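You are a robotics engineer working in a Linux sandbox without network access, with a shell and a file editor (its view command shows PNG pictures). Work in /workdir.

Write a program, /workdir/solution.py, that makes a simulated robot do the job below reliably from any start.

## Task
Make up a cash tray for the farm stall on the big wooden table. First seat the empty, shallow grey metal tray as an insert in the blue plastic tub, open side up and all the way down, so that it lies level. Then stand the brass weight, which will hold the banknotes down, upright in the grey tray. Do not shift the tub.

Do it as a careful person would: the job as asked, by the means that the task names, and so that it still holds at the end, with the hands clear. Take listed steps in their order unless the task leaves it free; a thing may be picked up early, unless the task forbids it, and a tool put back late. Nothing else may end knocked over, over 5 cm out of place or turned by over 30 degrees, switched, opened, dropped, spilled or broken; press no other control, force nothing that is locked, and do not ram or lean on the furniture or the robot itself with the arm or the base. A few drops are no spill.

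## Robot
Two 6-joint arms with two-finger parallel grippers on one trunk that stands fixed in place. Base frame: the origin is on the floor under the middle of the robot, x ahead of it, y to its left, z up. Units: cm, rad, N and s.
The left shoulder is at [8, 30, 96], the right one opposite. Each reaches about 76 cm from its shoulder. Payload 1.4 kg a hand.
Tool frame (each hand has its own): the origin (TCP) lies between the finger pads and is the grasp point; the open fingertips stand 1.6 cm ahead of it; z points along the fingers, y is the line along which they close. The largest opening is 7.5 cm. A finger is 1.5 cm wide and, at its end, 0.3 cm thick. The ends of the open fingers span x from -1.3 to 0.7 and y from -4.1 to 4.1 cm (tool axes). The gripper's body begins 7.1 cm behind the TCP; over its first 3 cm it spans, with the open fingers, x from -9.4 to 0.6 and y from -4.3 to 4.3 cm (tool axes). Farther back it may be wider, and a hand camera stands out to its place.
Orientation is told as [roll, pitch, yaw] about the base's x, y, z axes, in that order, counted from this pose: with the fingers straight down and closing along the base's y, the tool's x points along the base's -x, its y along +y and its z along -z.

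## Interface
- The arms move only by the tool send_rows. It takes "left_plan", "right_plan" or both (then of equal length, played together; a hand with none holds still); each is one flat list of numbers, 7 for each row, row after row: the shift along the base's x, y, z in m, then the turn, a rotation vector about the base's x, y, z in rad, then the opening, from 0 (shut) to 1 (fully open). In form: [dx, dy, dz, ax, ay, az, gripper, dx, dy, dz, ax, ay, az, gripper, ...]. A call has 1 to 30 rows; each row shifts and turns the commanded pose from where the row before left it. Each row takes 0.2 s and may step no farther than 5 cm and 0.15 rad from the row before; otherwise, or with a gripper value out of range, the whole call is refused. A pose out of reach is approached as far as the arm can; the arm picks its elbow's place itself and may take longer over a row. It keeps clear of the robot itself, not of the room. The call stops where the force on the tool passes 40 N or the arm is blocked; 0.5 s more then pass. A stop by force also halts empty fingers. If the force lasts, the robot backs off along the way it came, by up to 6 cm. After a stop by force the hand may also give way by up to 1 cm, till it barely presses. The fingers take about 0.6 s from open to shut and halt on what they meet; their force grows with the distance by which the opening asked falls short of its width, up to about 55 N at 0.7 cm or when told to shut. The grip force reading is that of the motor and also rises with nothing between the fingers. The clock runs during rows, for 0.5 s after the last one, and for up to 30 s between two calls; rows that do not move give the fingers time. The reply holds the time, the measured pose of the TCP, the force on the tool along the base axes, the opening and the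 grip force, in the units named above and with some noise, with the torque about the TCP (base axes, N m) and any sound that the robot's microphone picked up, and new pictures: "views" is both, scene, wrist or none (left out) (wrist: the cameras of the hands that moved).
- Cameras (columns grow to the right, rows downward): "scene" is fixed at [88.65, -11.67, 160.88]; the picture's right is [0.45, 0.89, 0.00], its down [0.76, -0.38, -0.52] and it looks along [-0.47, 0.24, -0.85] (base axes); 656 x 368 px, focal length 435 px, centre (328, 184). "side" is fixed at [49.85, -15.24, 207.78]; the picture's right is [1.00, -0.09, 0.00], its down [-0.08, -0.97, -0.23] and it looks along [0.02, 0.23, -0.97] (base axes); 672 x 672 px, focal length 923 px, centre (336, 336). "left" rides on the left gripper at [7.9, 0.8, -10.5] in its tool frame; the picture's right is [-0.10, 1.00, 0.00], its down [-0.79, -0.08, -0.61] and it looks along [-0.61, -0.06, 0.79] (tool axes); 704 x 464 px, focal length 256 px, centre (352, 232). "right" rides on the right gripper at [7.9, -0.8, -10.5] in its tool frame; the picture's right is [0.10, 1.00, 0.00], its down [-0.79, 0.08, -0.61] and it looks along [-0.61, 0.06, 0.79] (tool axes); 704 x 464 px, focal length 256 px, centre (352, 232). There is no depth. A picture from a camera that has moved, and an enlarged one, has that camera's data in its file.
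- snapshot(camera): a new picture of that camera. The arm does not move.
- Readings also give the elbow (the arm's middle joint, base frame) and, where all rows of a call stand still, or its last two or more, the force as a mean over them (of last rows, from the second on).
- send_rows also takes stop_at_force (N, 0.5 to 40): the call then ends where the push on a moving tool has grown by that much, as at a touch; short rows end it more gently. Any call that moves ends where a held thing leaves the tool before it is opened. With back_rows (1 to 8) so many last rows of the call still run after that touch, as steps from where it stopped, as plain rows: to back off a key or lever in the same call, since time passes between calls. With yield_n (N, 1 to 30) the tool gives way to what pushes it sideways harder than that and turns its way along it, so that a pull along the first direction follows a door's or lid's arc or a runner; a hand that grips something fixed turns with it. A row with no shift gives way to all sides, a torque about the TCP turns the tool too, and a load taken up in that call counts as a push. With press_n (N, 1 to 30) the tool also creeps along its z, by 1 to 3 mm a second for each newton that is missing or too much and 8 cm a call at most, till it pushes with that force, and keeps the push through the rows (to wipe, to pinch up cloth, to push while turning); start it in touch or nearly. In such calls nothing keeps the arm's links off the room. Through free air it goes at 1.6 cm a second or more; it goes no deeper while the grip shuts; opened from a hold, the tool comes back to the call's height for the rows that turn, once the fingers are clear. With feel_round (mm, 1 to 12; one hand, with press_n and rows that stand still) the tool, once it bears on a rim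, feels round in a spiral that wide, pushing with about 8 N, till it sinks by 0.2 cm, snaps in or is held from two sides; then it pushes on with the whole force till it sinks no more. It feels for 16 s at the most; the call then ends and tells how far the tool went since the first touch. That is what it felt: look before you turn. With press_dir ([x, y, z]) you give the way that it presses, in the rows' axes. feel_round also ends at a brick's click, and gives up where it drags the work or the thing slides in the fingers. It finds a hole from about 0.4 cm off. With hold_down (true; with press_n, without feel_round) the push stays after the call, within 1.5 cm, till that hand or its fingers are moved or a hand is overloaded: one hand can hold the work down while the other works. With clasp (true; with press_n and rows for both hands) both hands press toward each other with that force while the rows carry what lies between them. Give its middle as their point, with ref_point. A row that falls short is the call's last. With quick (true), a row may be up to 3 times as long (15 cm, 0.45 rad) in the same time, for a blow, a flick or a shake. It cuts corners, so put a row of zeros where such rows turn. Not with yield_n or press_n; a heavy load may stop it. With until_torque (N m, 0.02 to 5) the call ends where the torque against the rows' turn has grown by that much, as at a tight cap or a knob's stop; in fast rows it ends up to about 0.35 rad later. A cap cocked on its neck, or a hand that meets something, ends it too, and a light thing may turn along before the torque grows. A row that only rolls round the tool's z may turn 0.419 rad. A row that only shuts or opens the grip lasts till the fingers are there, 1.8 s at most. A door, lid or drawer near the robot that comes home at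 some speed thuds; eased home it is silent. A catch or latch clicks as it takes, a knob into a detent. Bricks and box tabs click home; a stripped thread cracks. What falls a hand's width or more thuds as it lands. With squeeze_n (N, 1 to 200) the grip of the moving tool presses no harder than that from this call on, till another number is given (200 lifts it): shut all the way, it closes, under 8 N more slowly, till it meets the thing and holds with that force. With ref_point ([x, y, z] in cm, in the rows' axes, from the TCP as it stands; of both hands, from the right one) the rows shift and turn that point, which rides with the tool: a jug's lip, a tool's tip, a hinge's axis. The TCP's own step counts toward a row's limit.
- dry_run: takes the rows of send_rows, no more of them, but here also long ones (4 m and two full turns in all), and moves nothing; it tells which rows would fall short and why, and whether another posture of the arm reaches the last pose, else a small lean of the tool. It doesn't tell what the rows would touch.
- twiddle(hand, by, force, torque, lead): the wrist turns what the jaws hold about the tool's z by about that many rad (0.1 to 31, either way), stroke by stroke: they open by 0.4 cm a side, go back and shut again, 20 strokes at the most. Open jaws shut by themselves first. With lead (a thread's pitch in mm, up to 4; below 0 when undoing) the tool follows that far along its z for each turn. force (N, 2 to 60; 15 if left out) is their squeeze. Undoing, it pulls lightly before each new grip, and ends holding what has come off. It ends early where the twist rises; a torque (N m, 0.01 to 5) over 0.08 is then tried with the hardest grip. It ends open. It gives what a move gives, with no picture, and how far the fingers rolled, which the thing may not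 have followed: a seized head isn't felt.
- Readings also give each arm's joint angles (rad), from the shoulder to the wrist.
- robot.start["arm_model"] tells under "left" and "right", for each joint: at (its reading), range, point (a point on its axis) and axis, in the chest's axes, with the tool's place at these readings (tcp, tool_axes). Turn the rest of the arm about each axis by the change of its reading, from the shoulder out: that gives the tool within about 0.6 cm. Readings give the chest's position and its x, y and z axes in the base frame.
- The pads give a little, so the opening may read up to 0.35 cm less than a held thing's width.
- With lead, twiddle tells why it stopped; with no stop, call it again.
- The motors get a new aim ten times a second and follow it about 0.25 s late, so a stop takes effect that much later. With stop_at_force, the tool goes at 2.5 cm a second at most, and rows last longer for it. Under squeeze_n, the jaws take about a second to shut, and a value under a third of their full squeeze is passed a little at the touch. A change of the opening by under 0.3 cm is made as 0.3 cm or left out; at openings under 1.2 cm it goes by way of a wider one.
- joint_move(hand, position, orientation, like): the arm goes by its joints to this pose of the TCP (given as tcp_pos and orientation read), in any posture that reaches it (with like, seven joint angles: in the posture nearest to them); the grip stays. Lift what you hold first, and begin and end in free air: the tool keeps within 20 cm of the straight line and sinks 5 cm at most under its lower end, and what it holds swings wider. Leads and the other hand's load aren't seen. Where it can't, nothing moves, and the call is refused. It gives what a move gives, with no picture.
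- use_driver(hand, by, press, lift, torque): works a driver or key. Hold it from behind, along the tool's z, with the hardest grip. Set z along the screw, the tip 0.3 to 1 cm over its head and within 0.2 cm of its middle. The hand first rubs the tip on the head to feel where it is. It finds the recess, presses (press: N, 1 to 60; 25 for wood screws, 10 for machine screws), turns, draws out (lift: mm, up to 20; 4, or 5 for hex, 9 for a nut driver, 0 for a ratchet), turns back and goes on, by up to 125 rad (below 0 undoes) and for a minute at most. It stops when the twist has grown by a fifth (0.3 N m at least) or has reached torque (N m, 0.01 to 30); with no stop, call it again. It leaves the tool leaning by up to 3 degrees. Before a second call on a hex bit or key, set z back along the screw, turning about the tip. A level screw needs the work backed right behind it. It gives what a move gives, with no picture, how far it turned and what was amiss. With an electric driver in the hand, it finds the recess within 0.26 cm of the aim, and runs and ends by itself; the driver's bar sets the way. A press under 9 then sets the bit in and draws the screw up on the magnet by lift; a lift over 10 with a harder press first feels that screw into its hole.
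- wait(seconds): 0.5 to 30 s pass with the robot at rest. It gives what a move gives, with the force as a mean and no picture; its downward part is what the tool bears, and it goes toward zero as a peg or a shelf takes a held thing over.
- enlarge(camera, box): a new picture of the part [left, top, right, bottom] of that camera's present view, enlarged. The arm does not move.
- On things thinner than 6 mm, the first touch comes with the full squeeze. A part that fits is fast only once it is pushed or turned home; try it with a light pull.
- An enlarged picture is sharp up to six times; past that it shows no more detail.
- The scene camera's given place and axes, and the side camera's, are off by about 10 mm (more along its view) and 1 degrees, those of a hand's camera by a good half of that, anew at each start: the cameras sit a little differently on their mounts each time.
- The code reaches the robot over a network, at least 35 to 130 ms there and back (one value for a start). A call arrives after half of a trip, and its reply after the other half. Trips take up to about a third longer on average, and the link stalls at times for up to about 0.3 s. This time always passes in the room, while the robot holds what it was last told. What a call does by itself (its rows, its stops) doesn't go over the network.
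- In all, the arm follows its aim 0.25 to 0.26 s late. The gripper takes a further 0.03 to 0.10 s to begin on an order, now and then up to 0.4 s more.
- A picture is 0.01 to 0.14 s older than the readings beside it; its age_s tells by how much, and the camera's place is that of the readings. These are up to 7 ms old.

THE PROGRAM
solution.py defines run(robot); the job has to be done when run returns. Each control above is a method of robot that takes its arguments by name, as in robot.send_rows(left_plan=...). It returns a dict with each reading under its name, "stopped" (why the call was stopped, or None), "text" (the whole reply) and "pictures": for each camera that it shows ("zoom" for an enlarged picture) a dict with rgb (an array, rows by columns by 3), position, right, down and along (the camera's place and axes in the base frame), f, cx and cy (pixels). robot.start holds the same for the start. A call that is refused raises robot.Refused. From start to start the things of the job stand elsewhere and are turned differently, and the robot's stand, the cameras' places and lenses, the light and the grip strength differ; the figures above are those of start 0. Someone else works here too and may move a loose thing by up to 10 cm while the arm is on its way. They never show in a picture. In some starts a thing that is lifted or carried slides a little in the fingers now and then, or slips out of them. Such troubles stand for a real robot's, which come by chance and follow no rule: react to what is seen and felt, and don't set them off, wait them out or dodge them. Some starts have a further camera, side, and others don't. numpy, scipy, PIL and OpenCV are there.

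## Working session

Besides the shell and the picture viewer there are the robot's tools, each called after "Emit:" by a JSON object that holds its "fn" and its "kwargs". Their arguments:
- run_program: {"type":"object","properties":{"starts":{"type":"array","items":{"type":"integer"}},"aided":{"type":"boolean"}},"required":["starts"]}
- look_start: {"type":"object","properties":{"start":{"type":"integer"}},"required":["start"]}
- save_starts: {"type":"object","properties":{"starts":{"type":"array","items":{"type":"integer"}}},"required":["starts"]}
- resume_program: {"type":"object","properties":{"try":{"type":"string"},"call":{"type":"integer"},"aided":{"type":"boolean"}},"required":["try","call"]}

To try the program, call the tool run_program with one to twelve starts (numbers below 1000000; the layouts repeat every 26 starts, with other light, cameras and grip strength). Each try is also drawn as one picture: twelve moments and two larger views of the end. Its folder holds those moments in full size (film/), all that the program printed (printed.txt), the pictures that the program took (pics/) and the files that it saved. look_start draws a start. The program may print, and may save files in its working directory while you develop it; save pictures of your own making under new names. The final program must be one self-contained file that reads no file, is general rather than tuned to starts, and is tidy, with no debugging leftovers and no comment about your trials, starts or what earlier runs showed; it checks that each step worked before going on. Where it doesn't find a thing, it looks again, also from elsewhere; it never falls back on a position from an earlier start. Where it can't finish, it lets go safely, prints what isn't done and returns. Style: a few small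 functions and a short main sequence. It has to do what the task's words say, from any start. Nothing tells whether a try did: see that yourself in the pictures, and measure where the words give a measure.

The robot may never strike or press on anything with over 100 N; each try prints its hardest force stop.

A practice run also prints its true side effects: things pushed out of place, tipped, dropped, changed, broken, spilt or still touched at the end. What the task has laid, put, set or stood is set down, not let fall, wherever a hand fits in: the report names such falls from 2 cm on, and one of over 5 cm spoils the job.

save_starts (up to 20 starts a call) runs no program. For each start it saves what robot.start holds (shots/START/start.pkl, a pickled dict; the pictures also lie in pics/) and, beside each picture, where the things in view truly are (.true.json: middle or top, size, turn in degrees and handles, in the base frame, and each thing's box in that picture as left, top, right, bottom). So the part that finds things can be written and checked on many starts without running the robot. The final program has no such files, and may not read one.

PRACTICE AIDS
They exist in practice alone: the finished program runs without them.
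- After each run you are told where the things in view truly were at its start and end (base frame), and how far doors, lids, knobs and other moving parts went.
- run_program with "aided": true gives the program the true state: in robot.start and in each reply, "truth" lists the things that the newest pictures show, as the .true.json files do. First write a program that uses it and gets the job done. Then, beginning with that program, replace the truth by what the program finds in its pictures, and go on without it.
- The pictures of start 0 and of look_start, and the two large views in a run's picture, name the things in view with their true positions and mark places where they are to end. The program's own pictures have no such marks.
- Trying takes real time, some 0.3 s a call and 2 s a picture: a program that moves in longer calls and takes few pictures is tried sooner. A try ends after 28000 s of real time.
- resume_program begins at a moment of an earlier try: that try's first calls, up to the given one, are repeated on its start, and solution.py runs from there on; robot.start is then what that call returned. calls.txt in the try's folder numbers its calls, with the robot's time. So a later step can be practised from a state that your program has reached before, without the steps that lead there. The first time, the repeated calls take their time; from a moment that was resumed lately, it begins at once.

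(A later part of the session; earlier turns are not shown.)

Emit:
{"fn": "run_program", "kwargs": {"starts": [26,27,28,29,30,31,32,33,34,35,36,37], "aided": true}}

```text
start 26: the program ran to its end; ended at 378 s after 330 calls; force stops 0; side effects: none; picture: runs/011_start26/film.png
truly, at the start (base frame, cm): nut catch tray middle [58.9, 34.2, 81.0], turned 101.0 degrees; blue tray top [61.4, 13.9, 80.4], turned 54.0 degrees; 500 gram weight middle [66.1, -10.8, 83.0], turned -161.0 degrees; plastic tub middle [61.4, 13.9, 82.7], turned 54.0 degrees
truly, at the end (base frame, cm): nut catch tray middle [61.6, 14.5, 81.4], turned 143.0 degrees; blue tray top [61.4, 13.9, 80.4], turned 54.0 degrees; 500 gram weight middle [62.0, 14.3, 83.8], turned -148.0 degrees
the weight slipped out of the fingers; looking again
the weight slipped out of the fingers; looking again
done

start 27: the program ran to its end; ended at 262 s after 250 calls; force stops 0; side effects: none; picture: runs/011_start27/film.png
truly, at the start (base frame, cm): nut catch tray middle [59.8, 42.0, 81.0], turned 174.0 degrees; blue tray top [56.7, 7.8, 80.4], turned -129.0 degrees; 500 gram weight middle [48.1, -11.9, 83.0], turned -130.0 degrees; plastic tub middle [56.7, 7.8, 82.7], turned -129.0 degrees; empty jar middle [83.0, -26.0, 85.7], turned 90.0 degrees; empty jar middle [83.0, -37.0, 85.7], turned 90.0 degrees
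truly, at the end (base frame, cm): nut catch tray middle [57.2, 8.2, 81.4], turned 141.0 degrees; blue tray top [56.7, 7.8, 80.4], turned -129.0 degrees; 500 gram weight middle [57.3, 8.0, 83.8], turned -115.0 degrees
the tray slipped out of the fingers; looking again
the weight slipped out of the fingers; looking again
done

start 28: the program ran to its end; ended at 196 s after 175 calls; force stops 0; side effects: none; picture: runs/011_start28/film.png
truly, at the start (base frame, cm): nut catch tray middle [67.6, 28.7, 81.0], turned 73.0 degrees; blue tray top [59.6, 0.0, 80.4], turned -60.0 degrees; 500 gram weight middle [47.6, -18.8, 83.0], turned 108.0 degrees; plastic tub middle [59.6, 0.0, 82.7], turned -60.0 degrees
truly, at the end (base frame, cm): nut catch tray middle [59.8, -0.4, 81.4], turned 30.0 degrees; blue tray top [59.6, 0.0, 80.4], turned -60.0 degrees; 500 gram weight middle [59.9, -0.4, 83.8], turned 60.0 degrees
the tray is not where it was; looking again
done

start 29: the program ran to its end; ended at 223 s after 229 calls; force stops 0; side effects: none; picture: runs/011_start29/film.png
truly, at the start (base frame, cm): nut catch tray middle [62.5, 34.1, 81.0], turned 140.0 degrees; blue tray top [58.8, 3.9, 80.4], turned 125.0 degrees; 500 gram weight middle [55.8, -26.7, 83.0], turned -44.0 degrees; plastic tub middle [58.8, 3.9, 82.7], turned 125.0 degrees
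truly, at the end (base frame, cm): nut catch tray middle [59.3, 3.6, 81.4], turned -145.0 degrees; blue tray top [58.8, 3.9, 80.4], turned 125.0 degrees; 500 gram weight middle [58.3, 3.1, 83.8], turned -63.0 degrees
done

start 30: the program ran to its end; ended at 457 s after 421 calls; force stops 0; side effects: blue tray was pushed out of place; picture: runs/011_start30/film.png
truly, at the start (base frame, cm): nut catch tray middle [64.0, 44.7, 81.0], turned -123.0 degrees; blue tray top [64.9, 12.5, 80.4], turned 108.0 degrees; 500 gram weight middle [58.6, -22.7, 83.0], turned 117.0 degrees; plastic tub middle [64.9, 12.5, 82.7], turned 108.0 degrees
truly, at the end (base frame, cm): nut catch tray middle [60.3, 14.4, 81.4], turned -158.0 degrees; blue tray top [60.1, 15.3, 80.4], turned 111.0 degrees; 500 gram weight middle [60.8, 14.5, 83.8], turned 166.0 degrees
the tray is not where it was; looking again
the tray slipped out of the fingers; looking again
the tub is not where it was; looking again
no grasp brings the tray to its place; looking again
the weight slipped out of the fingers; looking again
done

start 31: the program ran to its end; ended at 190 s after 173 calls; force stops 0; side effects: none; picture: runs/011_start31/film.png
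truly, at the start (base frame, cm): nut catch tray middle [58.2, 38.5, 81.0], turned 18.0 degrees; blue tray top [54.4, 5.7, 80.4], turned -103.0 degrees; 500 gram weight middle [50.2, -20.4, 83.0], turned -30.0 degrees; plastic tub middle [54.4, 5.7, 82.7], turned -103.0 degrees; empty jar middle [83.0, -32.0, 85.7], turned 90.0 degrees; empty jar middle [83.0, -21.0, 85.7], turned 90.0 degrees
truly, at the end (base frame, cm): nut catch tray middle [54.4, 5.0, 81.4], turned -13.0 degrees; blue tray top [54.4, 5.7, 80.4], turned -103.0 degrees; 500 gram weight middle [54.2, 3.6, 83.8], turned 2.0 degrees
the weight is not where it was; looking again
done

start 32: the program ran to its end; ended at 176 s after 160 calls; force stops 0; side effects: none; picture: runs/011_start32/film.png
truly, at the start (base frame, cm): nut catch tray middle [62.6, 32.5, 81.0], turned 30.0 degrees; blue tray top [61.5, 9.5, 80.4], turned -89.0 degrees; 500 gram weight middle [47.3, -16.0, 83.0], turned 11.0 degrees; plastic tub middle [61.5, 9.5, 82.7], turned -89.0 degrees
truly, at the end (base frame, cm): nut catch tray middle [61.7, 8.7, 81.4], turned 2.0 degrees; blue tray top [61.5, 9.5, 80.4], turned -89.0 degrees; 500 gram weight middle [61.6, 8.8, 83.8], turned 55.0 degrees
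done

start 33: the program ran to its end; ended at 202 s after 172 calls; force stops 0; side effects: none; picture: runs/011_start33/film.png
truly, at the start (base frame, cm): nut catch tray middle [49.9, 26.4, 81.0], turned -2.0 degrees; blue tray top [58.8, 0.2, 80.4], turned -61.0 degrees; 500 gram weight middle [56.4, -20.8, 83.0], turned 81.0 degrees; plastic tub middle [58.8, 0.2, 82.7], turned -61.0 degrees
truly, at the end (base frame, cm): nut catch tray middle [59.6, -0.4, 81.4], turned 29.0 degrees; blue tray top [59.0, 0.3, 80.4], turned -61.0 degrees; 500 gram weight middle [59.8, -0.4, 83.8], turned 70.0 degrees
done

start 34: the program ran to its end; ended at 203 s after 188 calls; force stops 0; side effects: none; picture: runs/011_start34/film.png
truly, at the start (base frame, cm): nut catch tray middle [55.2, 31.4, 81.0], turned 143.0 degrees; blue tray top [58.1, 10.3, 80.4], turned -6.0 degrees; 500 gram weight middle [48.5, -14.4, 83.0], turned -120.0 degrees; plastic tub middle [58.1, 10.3, 82.7], turned -6.0 degrees
truly, at the end (base frame, cm): nut catch tray middle [59.2, 10.2, 81.4], turned 84.0 degrees; blue tray top [58.1, 10.3, 80.4], turned -6.0 degrees; 500 gram weight middle [59.4, 10.2, 83.8], turned -80.0 degrees
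the tray is not where it was; looking again
done

start 35: the program ran to its end; ended at 210 s after 181 calls; force stops 0; side effects: none; picture: runs/011_start35/film.png
truly, at the start (base frame, cm): nut catch tray middle [57.7, 26.0, 81.0], turned 155.0 degrees; blue tray top [55.4, 2.6, 80.4], turned 176.0 degrees; 500 gram weight middle [56.7, -23.7, 83.0], turned -128.0 degrees; plastic tub middle [55.4, 2.6, 82.7], turned 176.0 degrees
truly, at the end (base frame, cm): nut catch tray middle [56.0, 2.3, 81.4], turned 85.0 degrees; blue tray top [55.4, 2.6, 80.4], turned 176.0 degrees; 500 gram weight middle [54.3, 2.4, 83.8], turned -144.0 degrees
the tray is not where it was; looking again
done

start 36: the program ran to its end; ended at 405 s after 281 calls; force stops 0; side effects: weight tipped; weight was dropped, not set down; 500 gram weight was let fall 6 cm into its place; picture: runs/011_start36/film.png
truly, at the start (base frame, cm): nut catch tray middle [58.5, 30.0, 81.0], turned 142.0 degrees; blue tray top [57.9, 6.8, 80.4], turned 24.0 degrees; 500 gram weight middle [53.0, -8.4, 83.0], turned -8.0 degrees; plastic tub middle [57.9, 6.8, 82.7], turned 24.0 degrees
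truly, at the end (base frame, cm): nut catch tray middle [58.7, 7.5, 81.4], turned 113.0 degrees; blue tray top [58.0, 7.1, 80.4], turned 23.0 degrees; 500 gram weight middle [48.2, -9.8, 82.2], turned -72.0 degrees
the fingers did not get down to the weight; looking again
the weight slipped out of the fingers; looking again
the weight is not where it was; looking again
the weight is not where it was; looking again
the weight is not where it was; looking again
the weight is not where it was; looking again
the weight is not where it was; looking again
the weight is not where it was; looking again
the weight is not where it was; looking again
the weight is not where it was; looking again
the weight is not where it was; looking again
not done: the weight could not be set in the tray (the weight is not where it was)

start 37: the program ran to its end; ended at 421 s after 372 calls; force stops 0; side effects: none; picture: runs/011_start37/film.png
truly, at the start (base frame, cm): nut catch tray middle [61.0, 15.4, 81.0], turned -154.0 degrees; blue tray top [58.8, -12.7, 80.4], turned 92.0 degrees; 500 gram weight middle [57.8, -37.7, 83.0], turned -55.0 degrees; plastic tub middle [58.8, -12.7, 82.7], turned 92.0 degrees
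truly, at the end (base frame, cm): nut catch tray middle [58.8, -11.8, 81.4], turned -178.0 degrees; blue tray top [58.8, -12.7, 80.4], turned 92.0 degrees; 500 gram weight middle [58.9, -11.7, 83.8], turned -55.0 degrees
the tray is not where it was; looking again
the tray slipped out of the fingers; looking again
the weight slipped out of the fingers; looking again
done
```

```bash
cd /workdir; ls; ls dev runs; wc -l dev/core.py; cat dev/core.py | sed -n 1,330p
```

```text
__pycache__
dev
lay.py
m.png
m2.png
pics
runs
shots
solution.py
start0
dev:
calls.py
chroma.py
core.py
data.py
debug.py
err.py
events.py
exp_aided.py
fing.py
fing2.py
kin.py
mk.sh
mont.py
mounts.pkl
out.sh
reach.py
reach2.py
rep.py
shape.pkl
shape.py
shape2.py
showlog.py
sum.sh
t.py
tdet.py
tips.py
tlook.py
tplan.py
vis.py

runs:
002_start0
004_start0
005_start1
005_start10
005_start32
005_start4
005_start5
005_start7
005_start8
005_start9
006_start0
007_start1
008_start0
008_start10
008_start11
008_start12
008_start2
008_start3
008_start4
008_start5
008_start6
008_start7
008_start8
008_start9
009_start7
010_start0
010_start11
010_start12
010_start2
010_start3
010_start7
011_start26
011_start27
011_start28
011_start29
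011_start30
011_start31
011_start32
011_start33
011_start34
011_start35
011_start36
011_start37
891 dev/core.py
"""Seat the grey tray in the blue tub, then stand the brass weight in the tray.

The things are found by colour and placed exactly by fitting their outlines to edges in the pictures.
The same fit tells where a hand truly is, and what it holds, so each approach is corrected as it goes.
Lengths are in cm, and poses are 4 x 4 matrices in the base frame.
"""
import itertools
from collections import namedtuple
from operator import itemgetter

import cv2
import numpy as np
from scipy.spatial.transform import Rotation

DEG = np.pi / 180
UP = np.array([0.0, 0.0, 1.0])
TABLE = 80.0
CARRY = TABLE + 8.0  # height of a carried thing's foot

# A shape is made of convex parts, each a stack of rounded rectangles: (height, half length, half width, corner radius).
SHAPES = {
    "tub": [[(0.0, 8.3, 5.3, 1.5), (0.4, 8.9, 5.9, 2.1), (5.5, 10.0, 7.0, 2.6)]],
    "tray": [[(0.0, 7.0, 5.0, 0.5), (0.45, 7.3, 5.3, 0.8), (1.85, 7.5, 5.5, 1.2), (2.0, 7.4, 5.4, 1.1)]],
    "weight": [[(0.0, 2.15, 2.15, 2.15), (3.65, 2.15, 2.15, 2.15), (4.3, 0.8, 0.8, 0.8)],
               [(4.9, 0.8, 0.8, 0.8), (5.2, 1.2, 1.2, 1.2), (5.95, 1.05, 1.05, 1.05)]],
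}
WALL = 0.25
FLOOR = {"tub": 0.4, "tray": 0.35}
GOES_IN = {"tray": "tub", "weight": "tray"}
# Ranges of log(red / green) and log(green / blue), counted from those of the table's wood.
HUES = {"tub": [(-9.0, -0.29), (-9.0, -0.22)], "tray": [(-0.28, -0.06), (-0.5, -0.11)], "weight": [(-0.1, 0.27), (0.17, 9.0)]}

# Cuts through a finger, in the tool frame: (z, least x, greatest x, thickness).
FINGER = [(1.6, -0.8, 0.6, 0.18), (-0.7, -2.6, 0.6, 0.45), (-3.7, -5.0, 0.6, 1.6), (-6.6, -9.4, 0.6, 2.7)]
FULLY_OPEN = 7.5
# Finger openings for coming to a thing on the table, for one in the tub, and the range read while it is held.
Jaws = namedtuple("Jaws", "wide narrow least most")
HOVER = {"tray": (6.0, 2.3), "weight": (7.5, 4.5)}  # heights over the grasp from which the hand looks on its way down
JAWS = {"tray": Jaws(3.2, 0.9, 0.1, 0.7), "weight": Jaws(FULLY_OPEN, 5.8, 1.2, 4.8)}

# How far a pose may stray from where it is expected: x, y, z and the turns about them.
FIRM = np.repeat([1e-3, 1e-5], 3)
RESTING = np.array([0.5, 0.5, 1e-3, 1e-5, 1e-5, 2.5 * DEG])
LOOSE = np.repeat([0.6, 4 * DEG], 3)
HELD = {"tray": np.repeat([0.5, 3 * DEG], 3), "weight": np.repeat([0.4, 0.4 * DEG], 3)}
FIXED_CAMERA = np.repeat([1.2, 0.9 * DEG], 3)
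HAND_CAMERA = np.repeat([0.6, 0.6 * DEG], 3)
HAND_UNSEEN = np.repeat([1.2, 4 * DEG], 3)
HAND_SEEN = np.repeat([0.7, 2.5 * DEG], 3)
LEAST_SHAKE = np.repeat([0.9, 2 * DEG], 3)


class Trouble(Exception):
    """A step did not work out."""


class Moved(Trouble):
    """A thing is no longer where it stood."""


class Dropped(Trouble):
    """A thing has left the fingers."""


# ---------------------------------------------------------------- geometry

def frame(position=(0, 0, 0), axes=np.eye(3)):
    pose = np.eye(4)
    pose[:3, :3], pose[:3, 3] = axes, position
    return pose


def turn(rotvec):
    return Rotation.from_rotvec(rotvec).as_matrix()


def tool_axes(yaw, lean, tilt=0.0):
    """Fingers down, leant forward in their own plane, tilted across it, and turned about the vertical."""
    return Rotation.from_euler("ZXY", [yaw, tilt, -lean]).as_matrix() * [-1, 1, -1]


def apply(pose, points):
    return points @ pose[..., :3, :3].swapaxes(-1, -2) + pose[..., None, :3, 3]


def nudged(pose, step):
    return frame(pose[:3, 3] + step[:3], turn(step[3:]) @ pose[:3, :3])


def gap(pose, origin):
    """The shift and the turn that lead from the origin to the pose."""
    return np.r_[pose[:3, 3] - origin[:3, 3], Rotation.from_matrix(pose[:3, :3] @ origin[:3, :3].T).as_rotvec()]


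def raised(pose, height):
    return frame(height * UP) @ pose


def ring(z, a, b, r):
    angle = (np.arange(4)[:, None] * 90 + np.linspace(0, 90, 7)) * DEG
    x = np.array([[1], [-1], [-1], [1]]) * (a - r) + r * np.cos(angle)
    y = np.array([[1], [1], [-1], [-1]]) * (b - r) + r * np.sin(angle)
    return np.c_[x.ravel(), y.ravel(), np.full(x.size, z)]


def box(xs, ys, zs):
    return np.array(list(itertools.product(xs, ys, zs)), float)


def ball(centre, radius):
    return centre + radius * np.r_[np.eye(3), -np.eye(3), box(*[(-0.6, 0.6)] * 3)]


def spread(corners, spacing=0.5):
    """Evenly spaced points on a closed line, and the line's direction at each."""
    corners = np.r_[corners, corners[:1]]
    run = np.r_[0, np.cumsum(np.linalg.norm(np.diff(corners, axis=0), axis=1))]
    places = np.arange(0, run[-1], spacing) + np.array([[-0.1], [0], [0.1]])
    before, points, after = np.stack([np.interp(places % run[-1], run, c) for c in corners.T], -1)
    return points, after - before


def depth_inside(name, points):
    """How far points, given in a shape's frame, lie inside the outer face of its side wall."""
    heights, *sizes = np.array(SHAPES[name][0]).T
    a, b, r = (np.interp(points[..., 2], heights, size) for size in sizes)
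    dx, dy = np.abs(points[..., 0]) - a + r, np.abs(points[..., 1]) - b + r
    return r - np.hypot(np.maximum(dx, 0), np.maximum(dy, 0)) - np.minimum(np.maximum(dx, dy), 0)


def distance_to(thing, points):
    """The distance of points from a thing's walls."""
    points = apply(np.linalg.inv(thing.pose), points)
    depth = depth_inside(thing.name, points)
    beside = np.abs(depth - WALL / 2) - WALL / 2 if thing.name in FLOOR else -depth
    return np.hypot(np.maximum(beside, 0), np.maximum(points[..., 2] - SHAPES[thing.name][-1][-1][0], 0))


def finger_parts(opening):
    return [np.vstack([box((x0, x1), side * (opening / 2 + np.array([0, thick])), [z]) for z, x0, x1, thick in cuts])
            for side in (1, -1) for cuts in zip(FINGER, FINGER[1:])]


def hand_parts(opening):
    return finger_parts(opening) + [box((-9.5, 0.9), (-4.6, 4.6), (-6.6, -9.0))]


def hand_skin(opening):
    """Points on the edges of the fingers, the gripper's body and the camera, in the tool frame."""
    rim = [(x1, t + opening / 2, z) for z, _, x1, t in FINGER] + [(x0, t + opening / 2, z) for z, x0, _, t in FINGER[::-1]]
    finger = spread(np.array(rim))[0]
    body = spread(np.array([(0.9, 4.6, -6.6), (0.9, -4.6, -6.6), (-9.5, -4.6, -6.6), (-9.5, 4.6, -6.6)]), 1.5)[0]
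    return np.r_[finger, finger * [1, -1, 1], body, box(range(8), [0], [-10.8]), ball(np.array([9, 0, -11.3]), 1.7)]


# ---------------------------------------------------------------- seeing

class Belief:
    """A pose that pictures may correct. With a parent, it is expected to move along with that."""

    def __init__(self, pose, sigma, name=None, parts=None):
        self.pose, self.sigma, self.name, self.parent, self.grasp = pose, sigma, name, None, None
        self.parts = parts or [np.vstack([ring(*cut) for cut in part]) for part in SHAPES.get(name, [])]


def camera_pose(picture):
    axes = np.c_[picture["right"], picture["down"], picture["along"]]
    return frame(picture["position"], Rotation.from_matrix(axes).as_matrix())


class View:
    """A picture, whose camera rides at `mount` on the pose `carrier`."""

    def __init__(self, picture, carrier, mount=np.eye(4)):
        self.carrier, self.mount = carrier, mount
        self.f, self.centre = picture["f"], np.array([picture["cx"], picture["cy"]]) - 0.5
        light = np.log(cv2.GaussianBlur(picture["rgb"].astype(np.float32), (0, 0), 1.0) + 10)
        self.colour = np.dstack([-np.diff(light), light[..., 1]])  # the two hues, and brightness
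        self.free = np.zeros(light.shape[:2], np.uint8)
        self.free[3:-3, 3:-3] = 1

    @property
    def camera(self):
        return self.carrier.pose @ self.mount

    def project(self, points):
        local = apply(np.linalg.inv(self.camera), points)
        return self.f * local[..., :2] / np.maximum(local[..., 2:], 0.1) + self.centre, local[..., 2]

    def blank(self, parts, margin):
        """Leave out what these convex parts cover."""
        for part in parts:
            pixels, depth = self.project(part)
            if (depth > 1).sum() > 2:
                hull = cv2.convexHull(pixels[depth > 1].astype(np.int32))
                cv2.fillConvexPoly(self.free, hull, 0)
                cv2.polylines(self.free, [hull], True, 0, int(2 * margin * self.f / max(depth.max(), 10)) + 1)

    def top_view(self, height):
        """Hues and brightness on GRID at this height, counted from the wood's; NaN where it is not seen."""
        pixels = self.project(GRID + height * UP)[0]
        colour = np.where(sample(self.free, pixels)[..., None] > 0, sample(self.colour, pixels), np.nan)
        middle = colour[(abs(GRID[..., 0] - 62) < 12) & (abs(GRID[..., 1]) < 45) & ~np.isnan(colour[..., 0])]
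        return colour - (np.median(middle, axis=0) if len(middle) else np.nan)


CELL = 0.5
GRID = np.stack(np.meshgrid(np.arange(32, 88, CELL), np.arange(-72, 72, CELL), TABLE, indexing="ij"), -1)[:, :, 0]


def sample(layer, pixels):
    pixels = pixels.astype(np.float32)
    return cv2.remap(layer, pixels[..., 0], pixels[..., 1], cv2.INTER_LINEAR, borderMode=cv2.BORDER_REPLICATE)


def footprint(name, yaw, margin):
    """A thing's outline from above, grown by the margin, in cells of GRID."""
    cells = np.arange(-15, 15.1, CELL)
    points = box(cells, cells, [1.85 if name == "weight" else 9]) @ turn(yaw * UP)
    return (depth_inside(name, points) > -margin).reshape(len(cells), -1).astype(np.float32)


def guesses(view, name, count=3):
    """The poses on the table where a patch of the thing's colour and size stands out most."""
    hues, (least, most) = view.top_view({"tub": 4.0, "tray": 1.5, "weight": 3.0}[name])[..., :2], np.transpose(HUES[name])
    alike = ((hues > least) & (hues < most)).all(2).astype(np.float32)
    yaws = [0.0] if name == "weight" else np.arange(0, 180, 7.5) * DEG
    scores = []
    for yaw in yaws:
        inner, outer = footprint(name, yaw, 0), footprint(name, yaw, 2.5) - footprint(name, yaw, 0.7)
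        scores.append(cv2.filter2D(alike, -1, inner / inner.sum() - outer / outer.sum(), borderType=cv2.BORDER_CONSTANT))
    scores = np.array(scores)
    for _ in range(count):
        k, i, j = np.unravel_index(scores.argmax(), scores.shape)
        if scores[k, i, j] > 0.3:
            yield frame(GRID[i, j], turn(yaws[k] * UP)), scores[k, i, j]
        scores[:, np.linalg.norm(GRID - GRID[i, j], axis=2) < 5] = 0


def hidden_by(thing, points, eye):
    """Which of the points a thing covers, seen from the eye."""
    points, eye = np.split(apply(np.linalg.inv(thing.pose), np.vstack([points, eye])), [-1])
    top = SHAPES[thing.name][0][-1]
    rays = (eye - points) / np.linalg.norm(eye - points, axis=1, keepdims=True)
    path = points[:, None] + np.arange(0.5, 20, 0.35)[:, None] * rays[:, None]
    near = (np.abs(path - top[0] / 2 * UP) < [top[1] + 1.6, top[2] + 1.6, top[0] / 2]).all(2)
    depth = depth_inside(thing.name, path[near])
    near[near] = (depth > -0.2) & ((depth < 0.4) | (path[near][:, 2] < 0.4))
    return near.any(1)


def outline(view, thing, others):
    """A thing's visible edge points (in its frame), their normals in the picture, and how much brightness counts."""
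    eye, lines, hulls = view.camera[:3, 3], [], []
    for part in thing.parts:
        pixels, depth = view.project(apply(thing.pose, part))
        if (depth > 1).sum() < 4:
            return [], [], []
        part, pixels = part[depth > 1], pixels[depth > 1].astype(np.float32)
        order = cv2.convexHull(pixels, returnPoints=False)[:, 0]
        lines.append(spread(part[order]))
        hulls.append(pixels[order])
    if thing.name in FLOOR:  # the near half of the rim shows against the inside
        z, *sizes = SHAPES[thing.name][0][-1]
        points, ways = spread(ring(z, *np.subtract(sizes, WALL)))
        sight = apply(np.linalg.inv(thing.pose), eye) - points
        near = (np.cross(ways, UP) * sight).sum(1) > 0.3 * np.linalg.norm(ways, axis=1) * np.linalg.norm(sight, axis=1)
        lines.append((points[near], ways[near]))
    source = np.concatenate([np.full(len(line[0]), i) for i, line in enumerate(lines)])
    points, ways = (np.vstack(column) for column in zip(*lines))
    pixels, ahead = view.project(apply(thing.pose, np.array([points, points + ways])))[0]
    normals = (ahead - pixels)[:, ::-1] * [1, -1] / (np.linalg.norm(ahead - pixels, axis=1, keepdims=True) + 1e-9)
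    seen = sample(view.free, pixels[None])[0] > 0
    for i, hull in enumerate(hulls if len(hulls) > 1 else []):
        seen &= (source == i) | [cv2.pointPolygonTest(hull, tuple(p), False) < 0 for p in pixels + 2 * normals]
    for other in others:
        if other is not thing and seen.any():
            seen[seen] = ~hidden_by(other, apply(thing.pose, points[seen]), eye)
    shade = np.where((source < len(hulls)) & (thing.name in SHAPES), 0.12, 0.4)
    return points[seen], normals[seen], shade[seen]


def nearest_edges(view, pixels, normals, shade, reach):
    """For each point, the offset and the clearness (0 to 1) of the best edge within about `reach` pixels."""
    half = int(min(2 * reach.max(), 70)) + 4
    offsets = np.arange(-half, half + 1)
    line = pixels[:, None] + offsets[:, None] * normals[:, None]
    colour = sum(sample(view.colour, line + (normals[:, ::-1] * [k, -k])[:, None]) for k in (-2, 0, 2)) / 3
    step = colour[:, 3:] - colour[:, :-3]
    step = np.hypot(step[..., :2].sum(2), shade[:, None] * step[..., 2]) * sample(view.free, line)[:, 1:-2]
    before, here, after = step[:, :-2], step[:, 1:-1], step[:, 2:]
    peak = (here >= before) & (here > after)
    place = offsets[2:-3] + 0.5 + peak * 0.5 * (before - after) / np.minimum(before + after - 2 * here, -1e-6)
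    clear = peak * here ** 2 / (here ** 2 + 0.1 ** 2)
    best = np.arange(len(pixels)), (clear * np.exp(-0.5 * (place / reach[:, None]) ** 2)).argmax(1)
    return place[best], clear[best]


def leverage(pose, points, directions):
    """How a small shift and turn of a pose move points that ride on it, along these directions."""
    return np.c_[directions, np.cross(points - pose[:3, 3], directions)]


def edge_terms(view, thing, edges, reach):
    """Least-squares terms that pull an outline onto the picture's edges, and how well each point sits."""
    points, normals, shade = edges
    points = apply(thing.pose, points)
    pixels, depth = view.project(points)
    scale = view.f / np.maximum(depth, 1)
    offset, clear = nearest_edges(view, pixels, normals, shade, np.maximum(reach * scale, 1.5))
    miss = offset / scale
    trust = 0.7 * np.sqrt(clear / (1 + (2 * miss / reach) ** 2)) / np.hypot(0.1 + reach / 2, 1.5 / scale)
    pulls = np.c_[normals, -(normals * (pixels - view.centre)).sum(1) / view.f] @ view.camera[:3, :3].T * trust[:, None]
    slopes = {thing: leverage(thing.pose, points, pulls), view.carrier: -leverage(view.carrier.pose, points, pulls)}
    return (slopes, miss * trust), clear * np.exp(-0.5 * (miss / np.hypot(0.1, 1 / scale)) ** 2)


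def prior_terms(belief, homes):
    """Least-squares terms that hold a pose near where it is expected, and what its straying costs."""
    home, slopes = homes[belief], {belief: np.eye(6)}
    if belief.parent in homes:
        home = belief.parent.pose @ np.linalg.inv(homes[belief.parent]) @ home
        slopes[belief.parent] = -np.r_[leverage(belief.parent.pose, home[:3, 3], np.eye(3)), np.eye(6)[3:]]
    miss = gap(home, belief.pose)
    surprise = 1 + ((miss / belief.sigma) ** 2).sum() / 12
    trust = np.diag(1 / belief.sigma) / np.sqrt(surprise)
    return ({key: trust @ slope for key, slope in slopes.items()}, trust @ miss), 6 * np.log(surprise)


def settle(views, things, homes):
```

```bash
cd /workdir; sed -n 330,640p dev/core.py
```

```text
def settle(views, things, homes):
    """Move the things and the cameras till the outlines lie on edges; gives a score and each outline's support."""
    for reach in (1.5, 0.9, 0.45, 0.2):
        outlines = {(view, thing): outline(view, thing, things) for view in views for thing in things}
        for _ in range(3):
            found = {key: edge_terms(*key, edges, reach) for key, edges in outlines.items() if len(edges[0])}
            priors = [prior_terms(belief, homes) for belief in homes]
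            terms = [term for term, _ in priors + list(found.values())]
            J = np.vstack([np.hstack([slopes.get(b, np.zeros((len(miss), 6))) for b in homes]) for slopes, miss in terms])
            steps = np.linalg.solve(J.T @ J, J.T @ np.concatenate([miss for _, miss in terms]))
            for belief, step in zip(homes, steps.reshape(-1, 6)):
                belief.pose = nudged(belief.pose, step)
    support = {key: sits for key, (_, sits) in found.items()}
    return sum((sits - 0.3).sum() for sits in support.values()) - sum(cost for _, cost in priors), support


def refine(views, things, tries):
    """Settle several times, each time with another pose shaken, and keep the best outcome."""
    homes = {belief: belief.pose for belief in [view.carrier for view in views] + things}
    shaky = itertools.cycle([belief for belief in homes if belief.sigma is not FIRM and belief.sigma is not RESTING])
    noise, best = np.random.default_rng(0), (-np.inf, {}, homes)
    for _ in range(tries):
        score, support = settle(views, things, homes)
        if score > best[0]:
            best = score, support, {belief: belief.pose for belief in homes}
        shaken = next(shaky)
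        shake = noise.normal(size=6) * np.maximum(shaken.sigma, LEAST_SHAKE) * (shaken.sigma > FIRM)
        move = nudged(homes[shaken], shake) @ np.linalg.inv(best[2][shaken])
        for belief, pose in best[2].items():
            belief.pose = move @ pose if shaken in (belief, belief.parent) else pose
    for belief, pose in best[2].items():
        belief.pose = pose
    return best[1]


def sureness(support, thing, views):
    """The share of a thing's visible outline that lies on edges, and the number of its points."""
    sits = np.concatenate([support.get((view, thing), []) for view in views])
    return sits.sum() / (len(sits) + 4), len(sits)


# ---------------------------------------------------------------- arms

class Arm:
    """One arm. It tracks its commanded pose (aim), its read pose, and how the true pose differs from that."""

    def __init__(self, robot, name):
        self.robot, self.name = robot, name
        self.base = np.add(robot.start["chest position"], robot.start["arm_model"][name]["point"][0]) * [1, 1, 0]
        self.base[2] = robot.start["chest position"][2]
        self.side = np.sign(self.base[1])
        self.note(robot.start)
        self.aim, self.opening, self.held = self.read, FULLY_OPEN, None
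        self.shift, self.twist, self.seen_at, self.origin = np.eye(4), np.eye(4), None, None
        self.mount = self.given_mount = np.linalg.inv(self.read) @ camera_pose(robot.start["pictures"][name])

    def note(self, reply):
        axes = Rotation.from_euler("xyz", reply[self.name + "_orientation"]).as_matrix() @ tool_axes(0, 0)
        self.read = frame(reply[self.name + "_tcp_pos"], axes)
        self.width, self.elbow = reply[self.name + "_opening"], np.array(reply[self.name + "_elbow"])

    @property
    def pose(self):
        return self.shift @ self.read @ self.twist

    @property
    def sigma(self):
        """The farther the hand has gone since it was placed by sight, the less sure its pose is."""
        if self.seen_at is None:
            return HAND_UNSEEN
        distance, angle = np.linalg.norm(gap(self.read, self.seen_at).reshape(2, 3), axis=1)
        return HAND_SEEN * min(0.3 + distance / 30 + angle / 1.5, 1)

    def as_read(self, pose):
        return np.linalg.inv(self.shift) @ pose @ self.twist.T

    def learn(self, true_pose):
        self.shift = frame(true_pose[:3, 3] - self.read[:3, 3])
        self.twist, self.seen_at = frame(axes=self.read[:3, :3].T @ true_pose[:3, :3]), self.read

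    def parts(self):
        """Convex parts that cover the hand and the forearm, in the base frame."""
        wrist = [ball(np.array([-4.4, 0, z]), radius) for z, radius in ((-10, 3.5), (-17, 6), (-24, 6))]
        camera = np.r_[ball(np.array([9, 0, -11.3]), 2), ball(np.array([-1, 0, -11.3]), 1)]
        parts = [apply(self.pose, part) for part in hand_parts(self.width) + [np.vstack(wrist), camera]]
        return parts + [np.r_[apply(self.pose, wrist[-1]), ball(self.elbow, 5)]]

    def margin(self, poses):
        """By about how many cm read poses lie inside the arm's reach and the range of its wrist."""
        upper, fore, x, z = 26.4, 25.2, poses[..., :3, 0], poses[..., :3, 2]
        wrist = poses[..., :3, 3] - 4.4 * x - 16.65 * z - self.base
        out = wrist * [1, 1, 0] / np.linalg.norm(wrist[..., :2], axis=-1, keepdims=True)
        pitch = np.arctan2((z * out).sum(-1), -z[..., 2])
        r, h = (wrist * out).sum(-1) - 2 - 7.4 * np.sin(pitch), wrist[..., 2] + 7.4 * np.cos(pitch)
        span = np.hypot(r, h)
        slope = np.arctan2(r, h) + np.arccos(np.clip((fore ** 2 + span ** 2 - upper ** 2) / (2 * fore * span), -1, 1))
        roll = np.arccos(np.clip(-(x * (out * np.cos(pitch)[..., None] + UP * np.sin(pitch)[..., None])).sum(-1), -1, 1))
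        return np.minimum.reduce([upper + fore - span, 20 * (slope + pitch - 1.365), 20 * (2.06 - roll)])

    def polar(self, pose):
        """A pose as bearing, radius and height from the arm's base, yaw from that bearing, lean and tilt."""
        x, y, z = pose[:3, 3] - self.base
        bearing = np.arctan2(y, x)
        yaw, tilt, pitch = Rotation.from_matrix(turn(-bearing * UP) @ pose[:3, :3] * [-1, 1, -1]).as_euler("ZXY")
        return np.array([bearing, np.hypot(x, y), z, yaw, -pitch, tilt])

    def from_polar(self, bearing, radius, z, yaw, lean, tilt):
        """The inverse of polar, drawn in toward the base or leant forward as far as reach demands."""
        for give in np.arange(0, 15, 0.25):
            for r, leant in ((radius - give, lean), (radius, lean + 3 * DEG * give)):
                pose = frame(self.base + [r * np.cos(bearing), r * np.sin(bearing), z], tool_axes(bearing + yaw, leant, tilt))
                if self.margin(pose) > 0.2:
                    return pose
        raise Trouble(f"the {self.name} arm cannot reach the pose")

    def send(self, aims):
        for first in range(0, len(aims), 30):
            rows = []
            for aim in aims[first:first + 30]:
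                step, self.aim = gap(aim, self.aim), aim
                rows += [*step[:3] / 100, *step[3:], self.opening / FULLY_OPEN]
            reply = self.robot.send_rows(**{self.name + "_plan": [float(value) for value in rows]})
            self.note(reply)
            if reply["stopped"]:
                self.aim = self.read
            if self.held and (self.width < JAWS[self.held.name].least or "left the tool" in (reply["stopped"] or "")):
                name, self.held = self.held.name, None
                raise Dropped(f"the {name} slipped out of the fingers")
            if reply["stopped"]:
                raise Trouble(reply["stopped"])

    def glide(self, aim, pace):
        """Lead the aim round the arm's base to a new one, by at most `pace` cm a row."""
        start, end = self.polar(self.aim), self.polar(aim)
        for count in range(1, 200):
            aims = [self.from_polar(*values) for values in np.linspace(start, end, count + 1)[1:]]
            steps = np.array([gap(b, a) for a, b in zip([self.aim] + aims, aims)]).reshape(-1, 2, 3)
            if (np.linalg.norm(steps, axis=2) <= [pace, 0.035 * pace]).all():
                return self.send(aims)
        raise Trouble(f"the {self.name} arm has no smooth way to the pose")

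    def move(self, pose, pace=1.0, rounds=3):
        """Bring the true tool pose here. The aim keeps its lead over the reading, which makes up for sag."""
        goal = self.as_read(pose)
        for _ in range(rounds):
            if (np.linalg.norm(gap(goal, self.read).reshape(2, 3), axis=1) < [0.18, 0.8 * DEG]).all():
                break
            swing = turn((self.polar(goal)[0] - self.polar(self.read)[0]) * UP)
            lead = gap(self.aim, self.read).reshape(2, 3) @ swing.T
            most = np.array([[3.5, 3.5, 7.5], [0.2] * 3] if self.held else [[1.0, 1.0, 1.5], [0.04] * 3])
            self.glide(nudged(goal, np.clip(lead, np.maximum(-most, [-9, -9, -1.2]), most).ravel()), pace)

    def grip(self, opening):
        self.opening = opening
        self.send([self.aim] * 2)

    def carry(self, pose, pace=1.0):
        """Bring the held thing here."""
        self.move(pose @ np.linalg.inv(self.held.grasp), pace)

    def set_down(self, pose, opening):
        """Lower the held thing till its support bears it, and let go."""
        self.carry(raised(pose, 0.15), pace=0.6)
        self.glide(raised(self.read, -0.5), pace=0.7)
        self.held.pose, self.held.sigma = self.pose @ self.held.grasp, LOOSE
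        self.release(opening)

    def release(self, opening):
        self.held, start = None, self.pose
        self.grip(opening)
        self.move(raised(start, 1.5), rounds=2)
        self.move(raised(start, 7.5), rounds=1)

    def carry_back(self):
        """Bring the held thing over the spot that it was taken from."""
        for pose in (self.pose @ self.held.grasp, self.origin):
            self.carry(raised(pose, CARRY - pose[2, 3]), pace=1.5)

    def travel(self, pose):
        """Move the empty hand to a pose by way of a height that clears the things."""
        for stop in (self.pose, pose):
            if stop[2, 3] < TABLE + 11:
                self.move(raised(stop, TABLE + 11 - stop[2, 3]), 3.5 if stop is pose else 1.5, rounds=1)
        self.move(pose, 3.5, rounds=2)

    def park(self):
        if self.opening == 0:
            self.release(1.0)
        pose = frame([24, 47 * self.side, 100], tool_axes(0.6 * self.side, 20 * DEG))
        if np.linalg.norm(gap(pose, self.pose)[:3]) > 3:
            self.travel(pose)


# ---------------------------------------------------------------- the table and what is on it

class World:
    """The cameras, the arms, and what is known of the things."""

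    def __init__(self, robot):
        self.robot, self.things, self.bare = robot, {}, None
        self.arms = [Arm(robot, "left"), Arm(robot, "right")]
        self.cameras = {name: Belief(camera_pose(picture), FIRM) for name, picture in robot.start["pictures"].items()
                        if name in ("scene", "side")}

    @property
    def busy(self):
        """The arm that holds something, if any."""
        return next((arm for arm in self.arms if arm.held), None)

    def fixed_views(self, around=None):
        """New views of the fixed cameras: whole, or enlarged around a point."""
        views = []
        for name, camera in self.cameras.items():
            if around is None:
                view = View(self.robot.snapshot(camera=name)["pictures"][name], camera)
            else:
                whole = View(self.robot.start["pictures"][name], camera)
                pixels = whole.project(ball(around, 15))[0]
                corners = np.clip([pixels.min(0), pixels.max(0)], 0, whole.free.shape[::-1]).astype(int)
                if (corners[1] - corners[0]).min() < 40:
                    continue
                view = View(self.robot.enlarge(camera=name, box=corners.ravel().tolist())["pictures"]["zoom"], camera)
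            view.blank([part for arm in self.arms for part in arm.parts()], 0.8)
            views.append(view)
        return views

    def hand_picture(self, arm):
        picture = self.robot.snapshot(camera=arm.name)["pictures"][arm.name]
        arm.read = camera_pose(picture) @ np.linalg.inv(arm.given_mount)
        return picture

    def hand_view(self, arm):
        view = View(self.hand_picture(arm), Belief(arm.pose, arm.sigma), arm.mount)
        view.blank([apply(arm.pose, part) for part in hand_parts(arm.width)], 0.3)
        return view

    def survey(self, arm, y):
        """Hold the open hand over the table; place its camera by the fingers, and the hand by the known things."""
        arm.opening = FULLY_OPEN
        arm.travel(frame([47, y, TABLE + 16], tool_axes(np.arctan2(y - arm.base[1], 41), 15 * DEG)))
        view = View(self.hand_picture(arm), Belief(arm.given_mount, HAND_CAMERA))
        view.free[300:] = 0
        fingers = Belief(np.eye(4), FIRM, parts=finger_parts(arm.width))
        if sureness(refine([view], [fingers], 20), fingers, [view])[0] > 0.65:
            arm.mount = view.carrier.pose
        view, things = self.hand_view(arm), [Belief(thing.pose, FIRM, name) for name, thing in self.things.items()]
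        support = refine([view], things, 40)
        if any(sureness(support, thing, [view])[0] > 0.6 for thing in things if thing.name != "weight"):
            arm.learn(view.carrier.pose)
        return view

    def acquaint(self, arm):
        """Survey with an arm that has not done so yet."""
        for y in (24, 12, 34):
            if arm.mount is arm.given_mount or arm.seen_at is None:
                self.survey(arm, y * arm.side)
        arm.park()

    def detect(self, name, views):
        """Search the views for a thing that stands on the table."""
        found = []
        for view in views:
            still = Belief(view.carrier.pose, FIRM)
            view.carrier, carrier = still, view.carrier
            for pose, likeness in guesses(view, name):
                thing = Belief(pose, np.array([1, 1, 0.7, DEG, DEG, 5 * DEG]), name)
                sure = sureness(refine([view], [thing], 4), thing, [view])[0]
                if sure > 0.38:
                    found.append((sure + likeness, thing.pose))
            view.carrier = carrier
        if found:
            self.things[name] = Belief(max(found, key=itemgetter(0))[1], LOOSE, name)
            self.level(name)
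        return bool(found)

    def level(self, name):
        """Take a thing that is about level to stand on whatever floor lies under it."""
        thing, height = self.things[name], TABLE
        for other in self.things.values():
            local = apply(np.linalg.inv(other.pose), thing.pose[:3, 3])
            if other.name in FLOOR and list(SHAPES).index(other.name) < list(SHAPES).index(name) and depth_inside(other.name, local)[0] > 0:
                height = max(height, other.pose[2, 3] + FLOOR[other.name])
        if thing.pose[2, 2] > np.cos(5 * DEG):
            yaw = np.arctan2(thing.pose[1, 0], thing.pose[0, 0])
            thing.pose, thing.sigma = frame([*thing.pose[:2, 3], height], turn(yaw * UP)), RESTING

    def find(self, name, views):
        """Look for a thing in the fixed cameras' views, then with the free hands from several places."""
        self.things.pop(name, None)
        if self.detect(name, views):
            return
        for y, arm in itertools.product((24, 6, 42), [arm for arm in self.arms if not arm.held]):
            views = [self.survey(arm, y * arm.side)]
            arm.park()
            if self.detect(name, views + self.fixed_views()):
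                return
        raise Trouble(f"the {name} is not to be seen")

    def take_stock(self):
        """With the free hands out of the way, find all that is not held, and where the table is bare."""
        for arm in self.arms:
            if not arm.held:
                arm.park()
        views = self.fixed_views()
        for name in SHAPES:
            if not (self.busy and self.busy.held.name == name):
                self.find(name, views)
        if not self.busy:
            wooden = [(abs(view.top_view(0)) < [0.1, 0.14, 0.5]).all(2) for view in views]
            covered = [self.covered(thing, 2.5) for thing in self.things.values()]
            self.bare = cv2.medianBlur(np.any(wooden + covered, axis=0).astype(np.uint8), 5)
```

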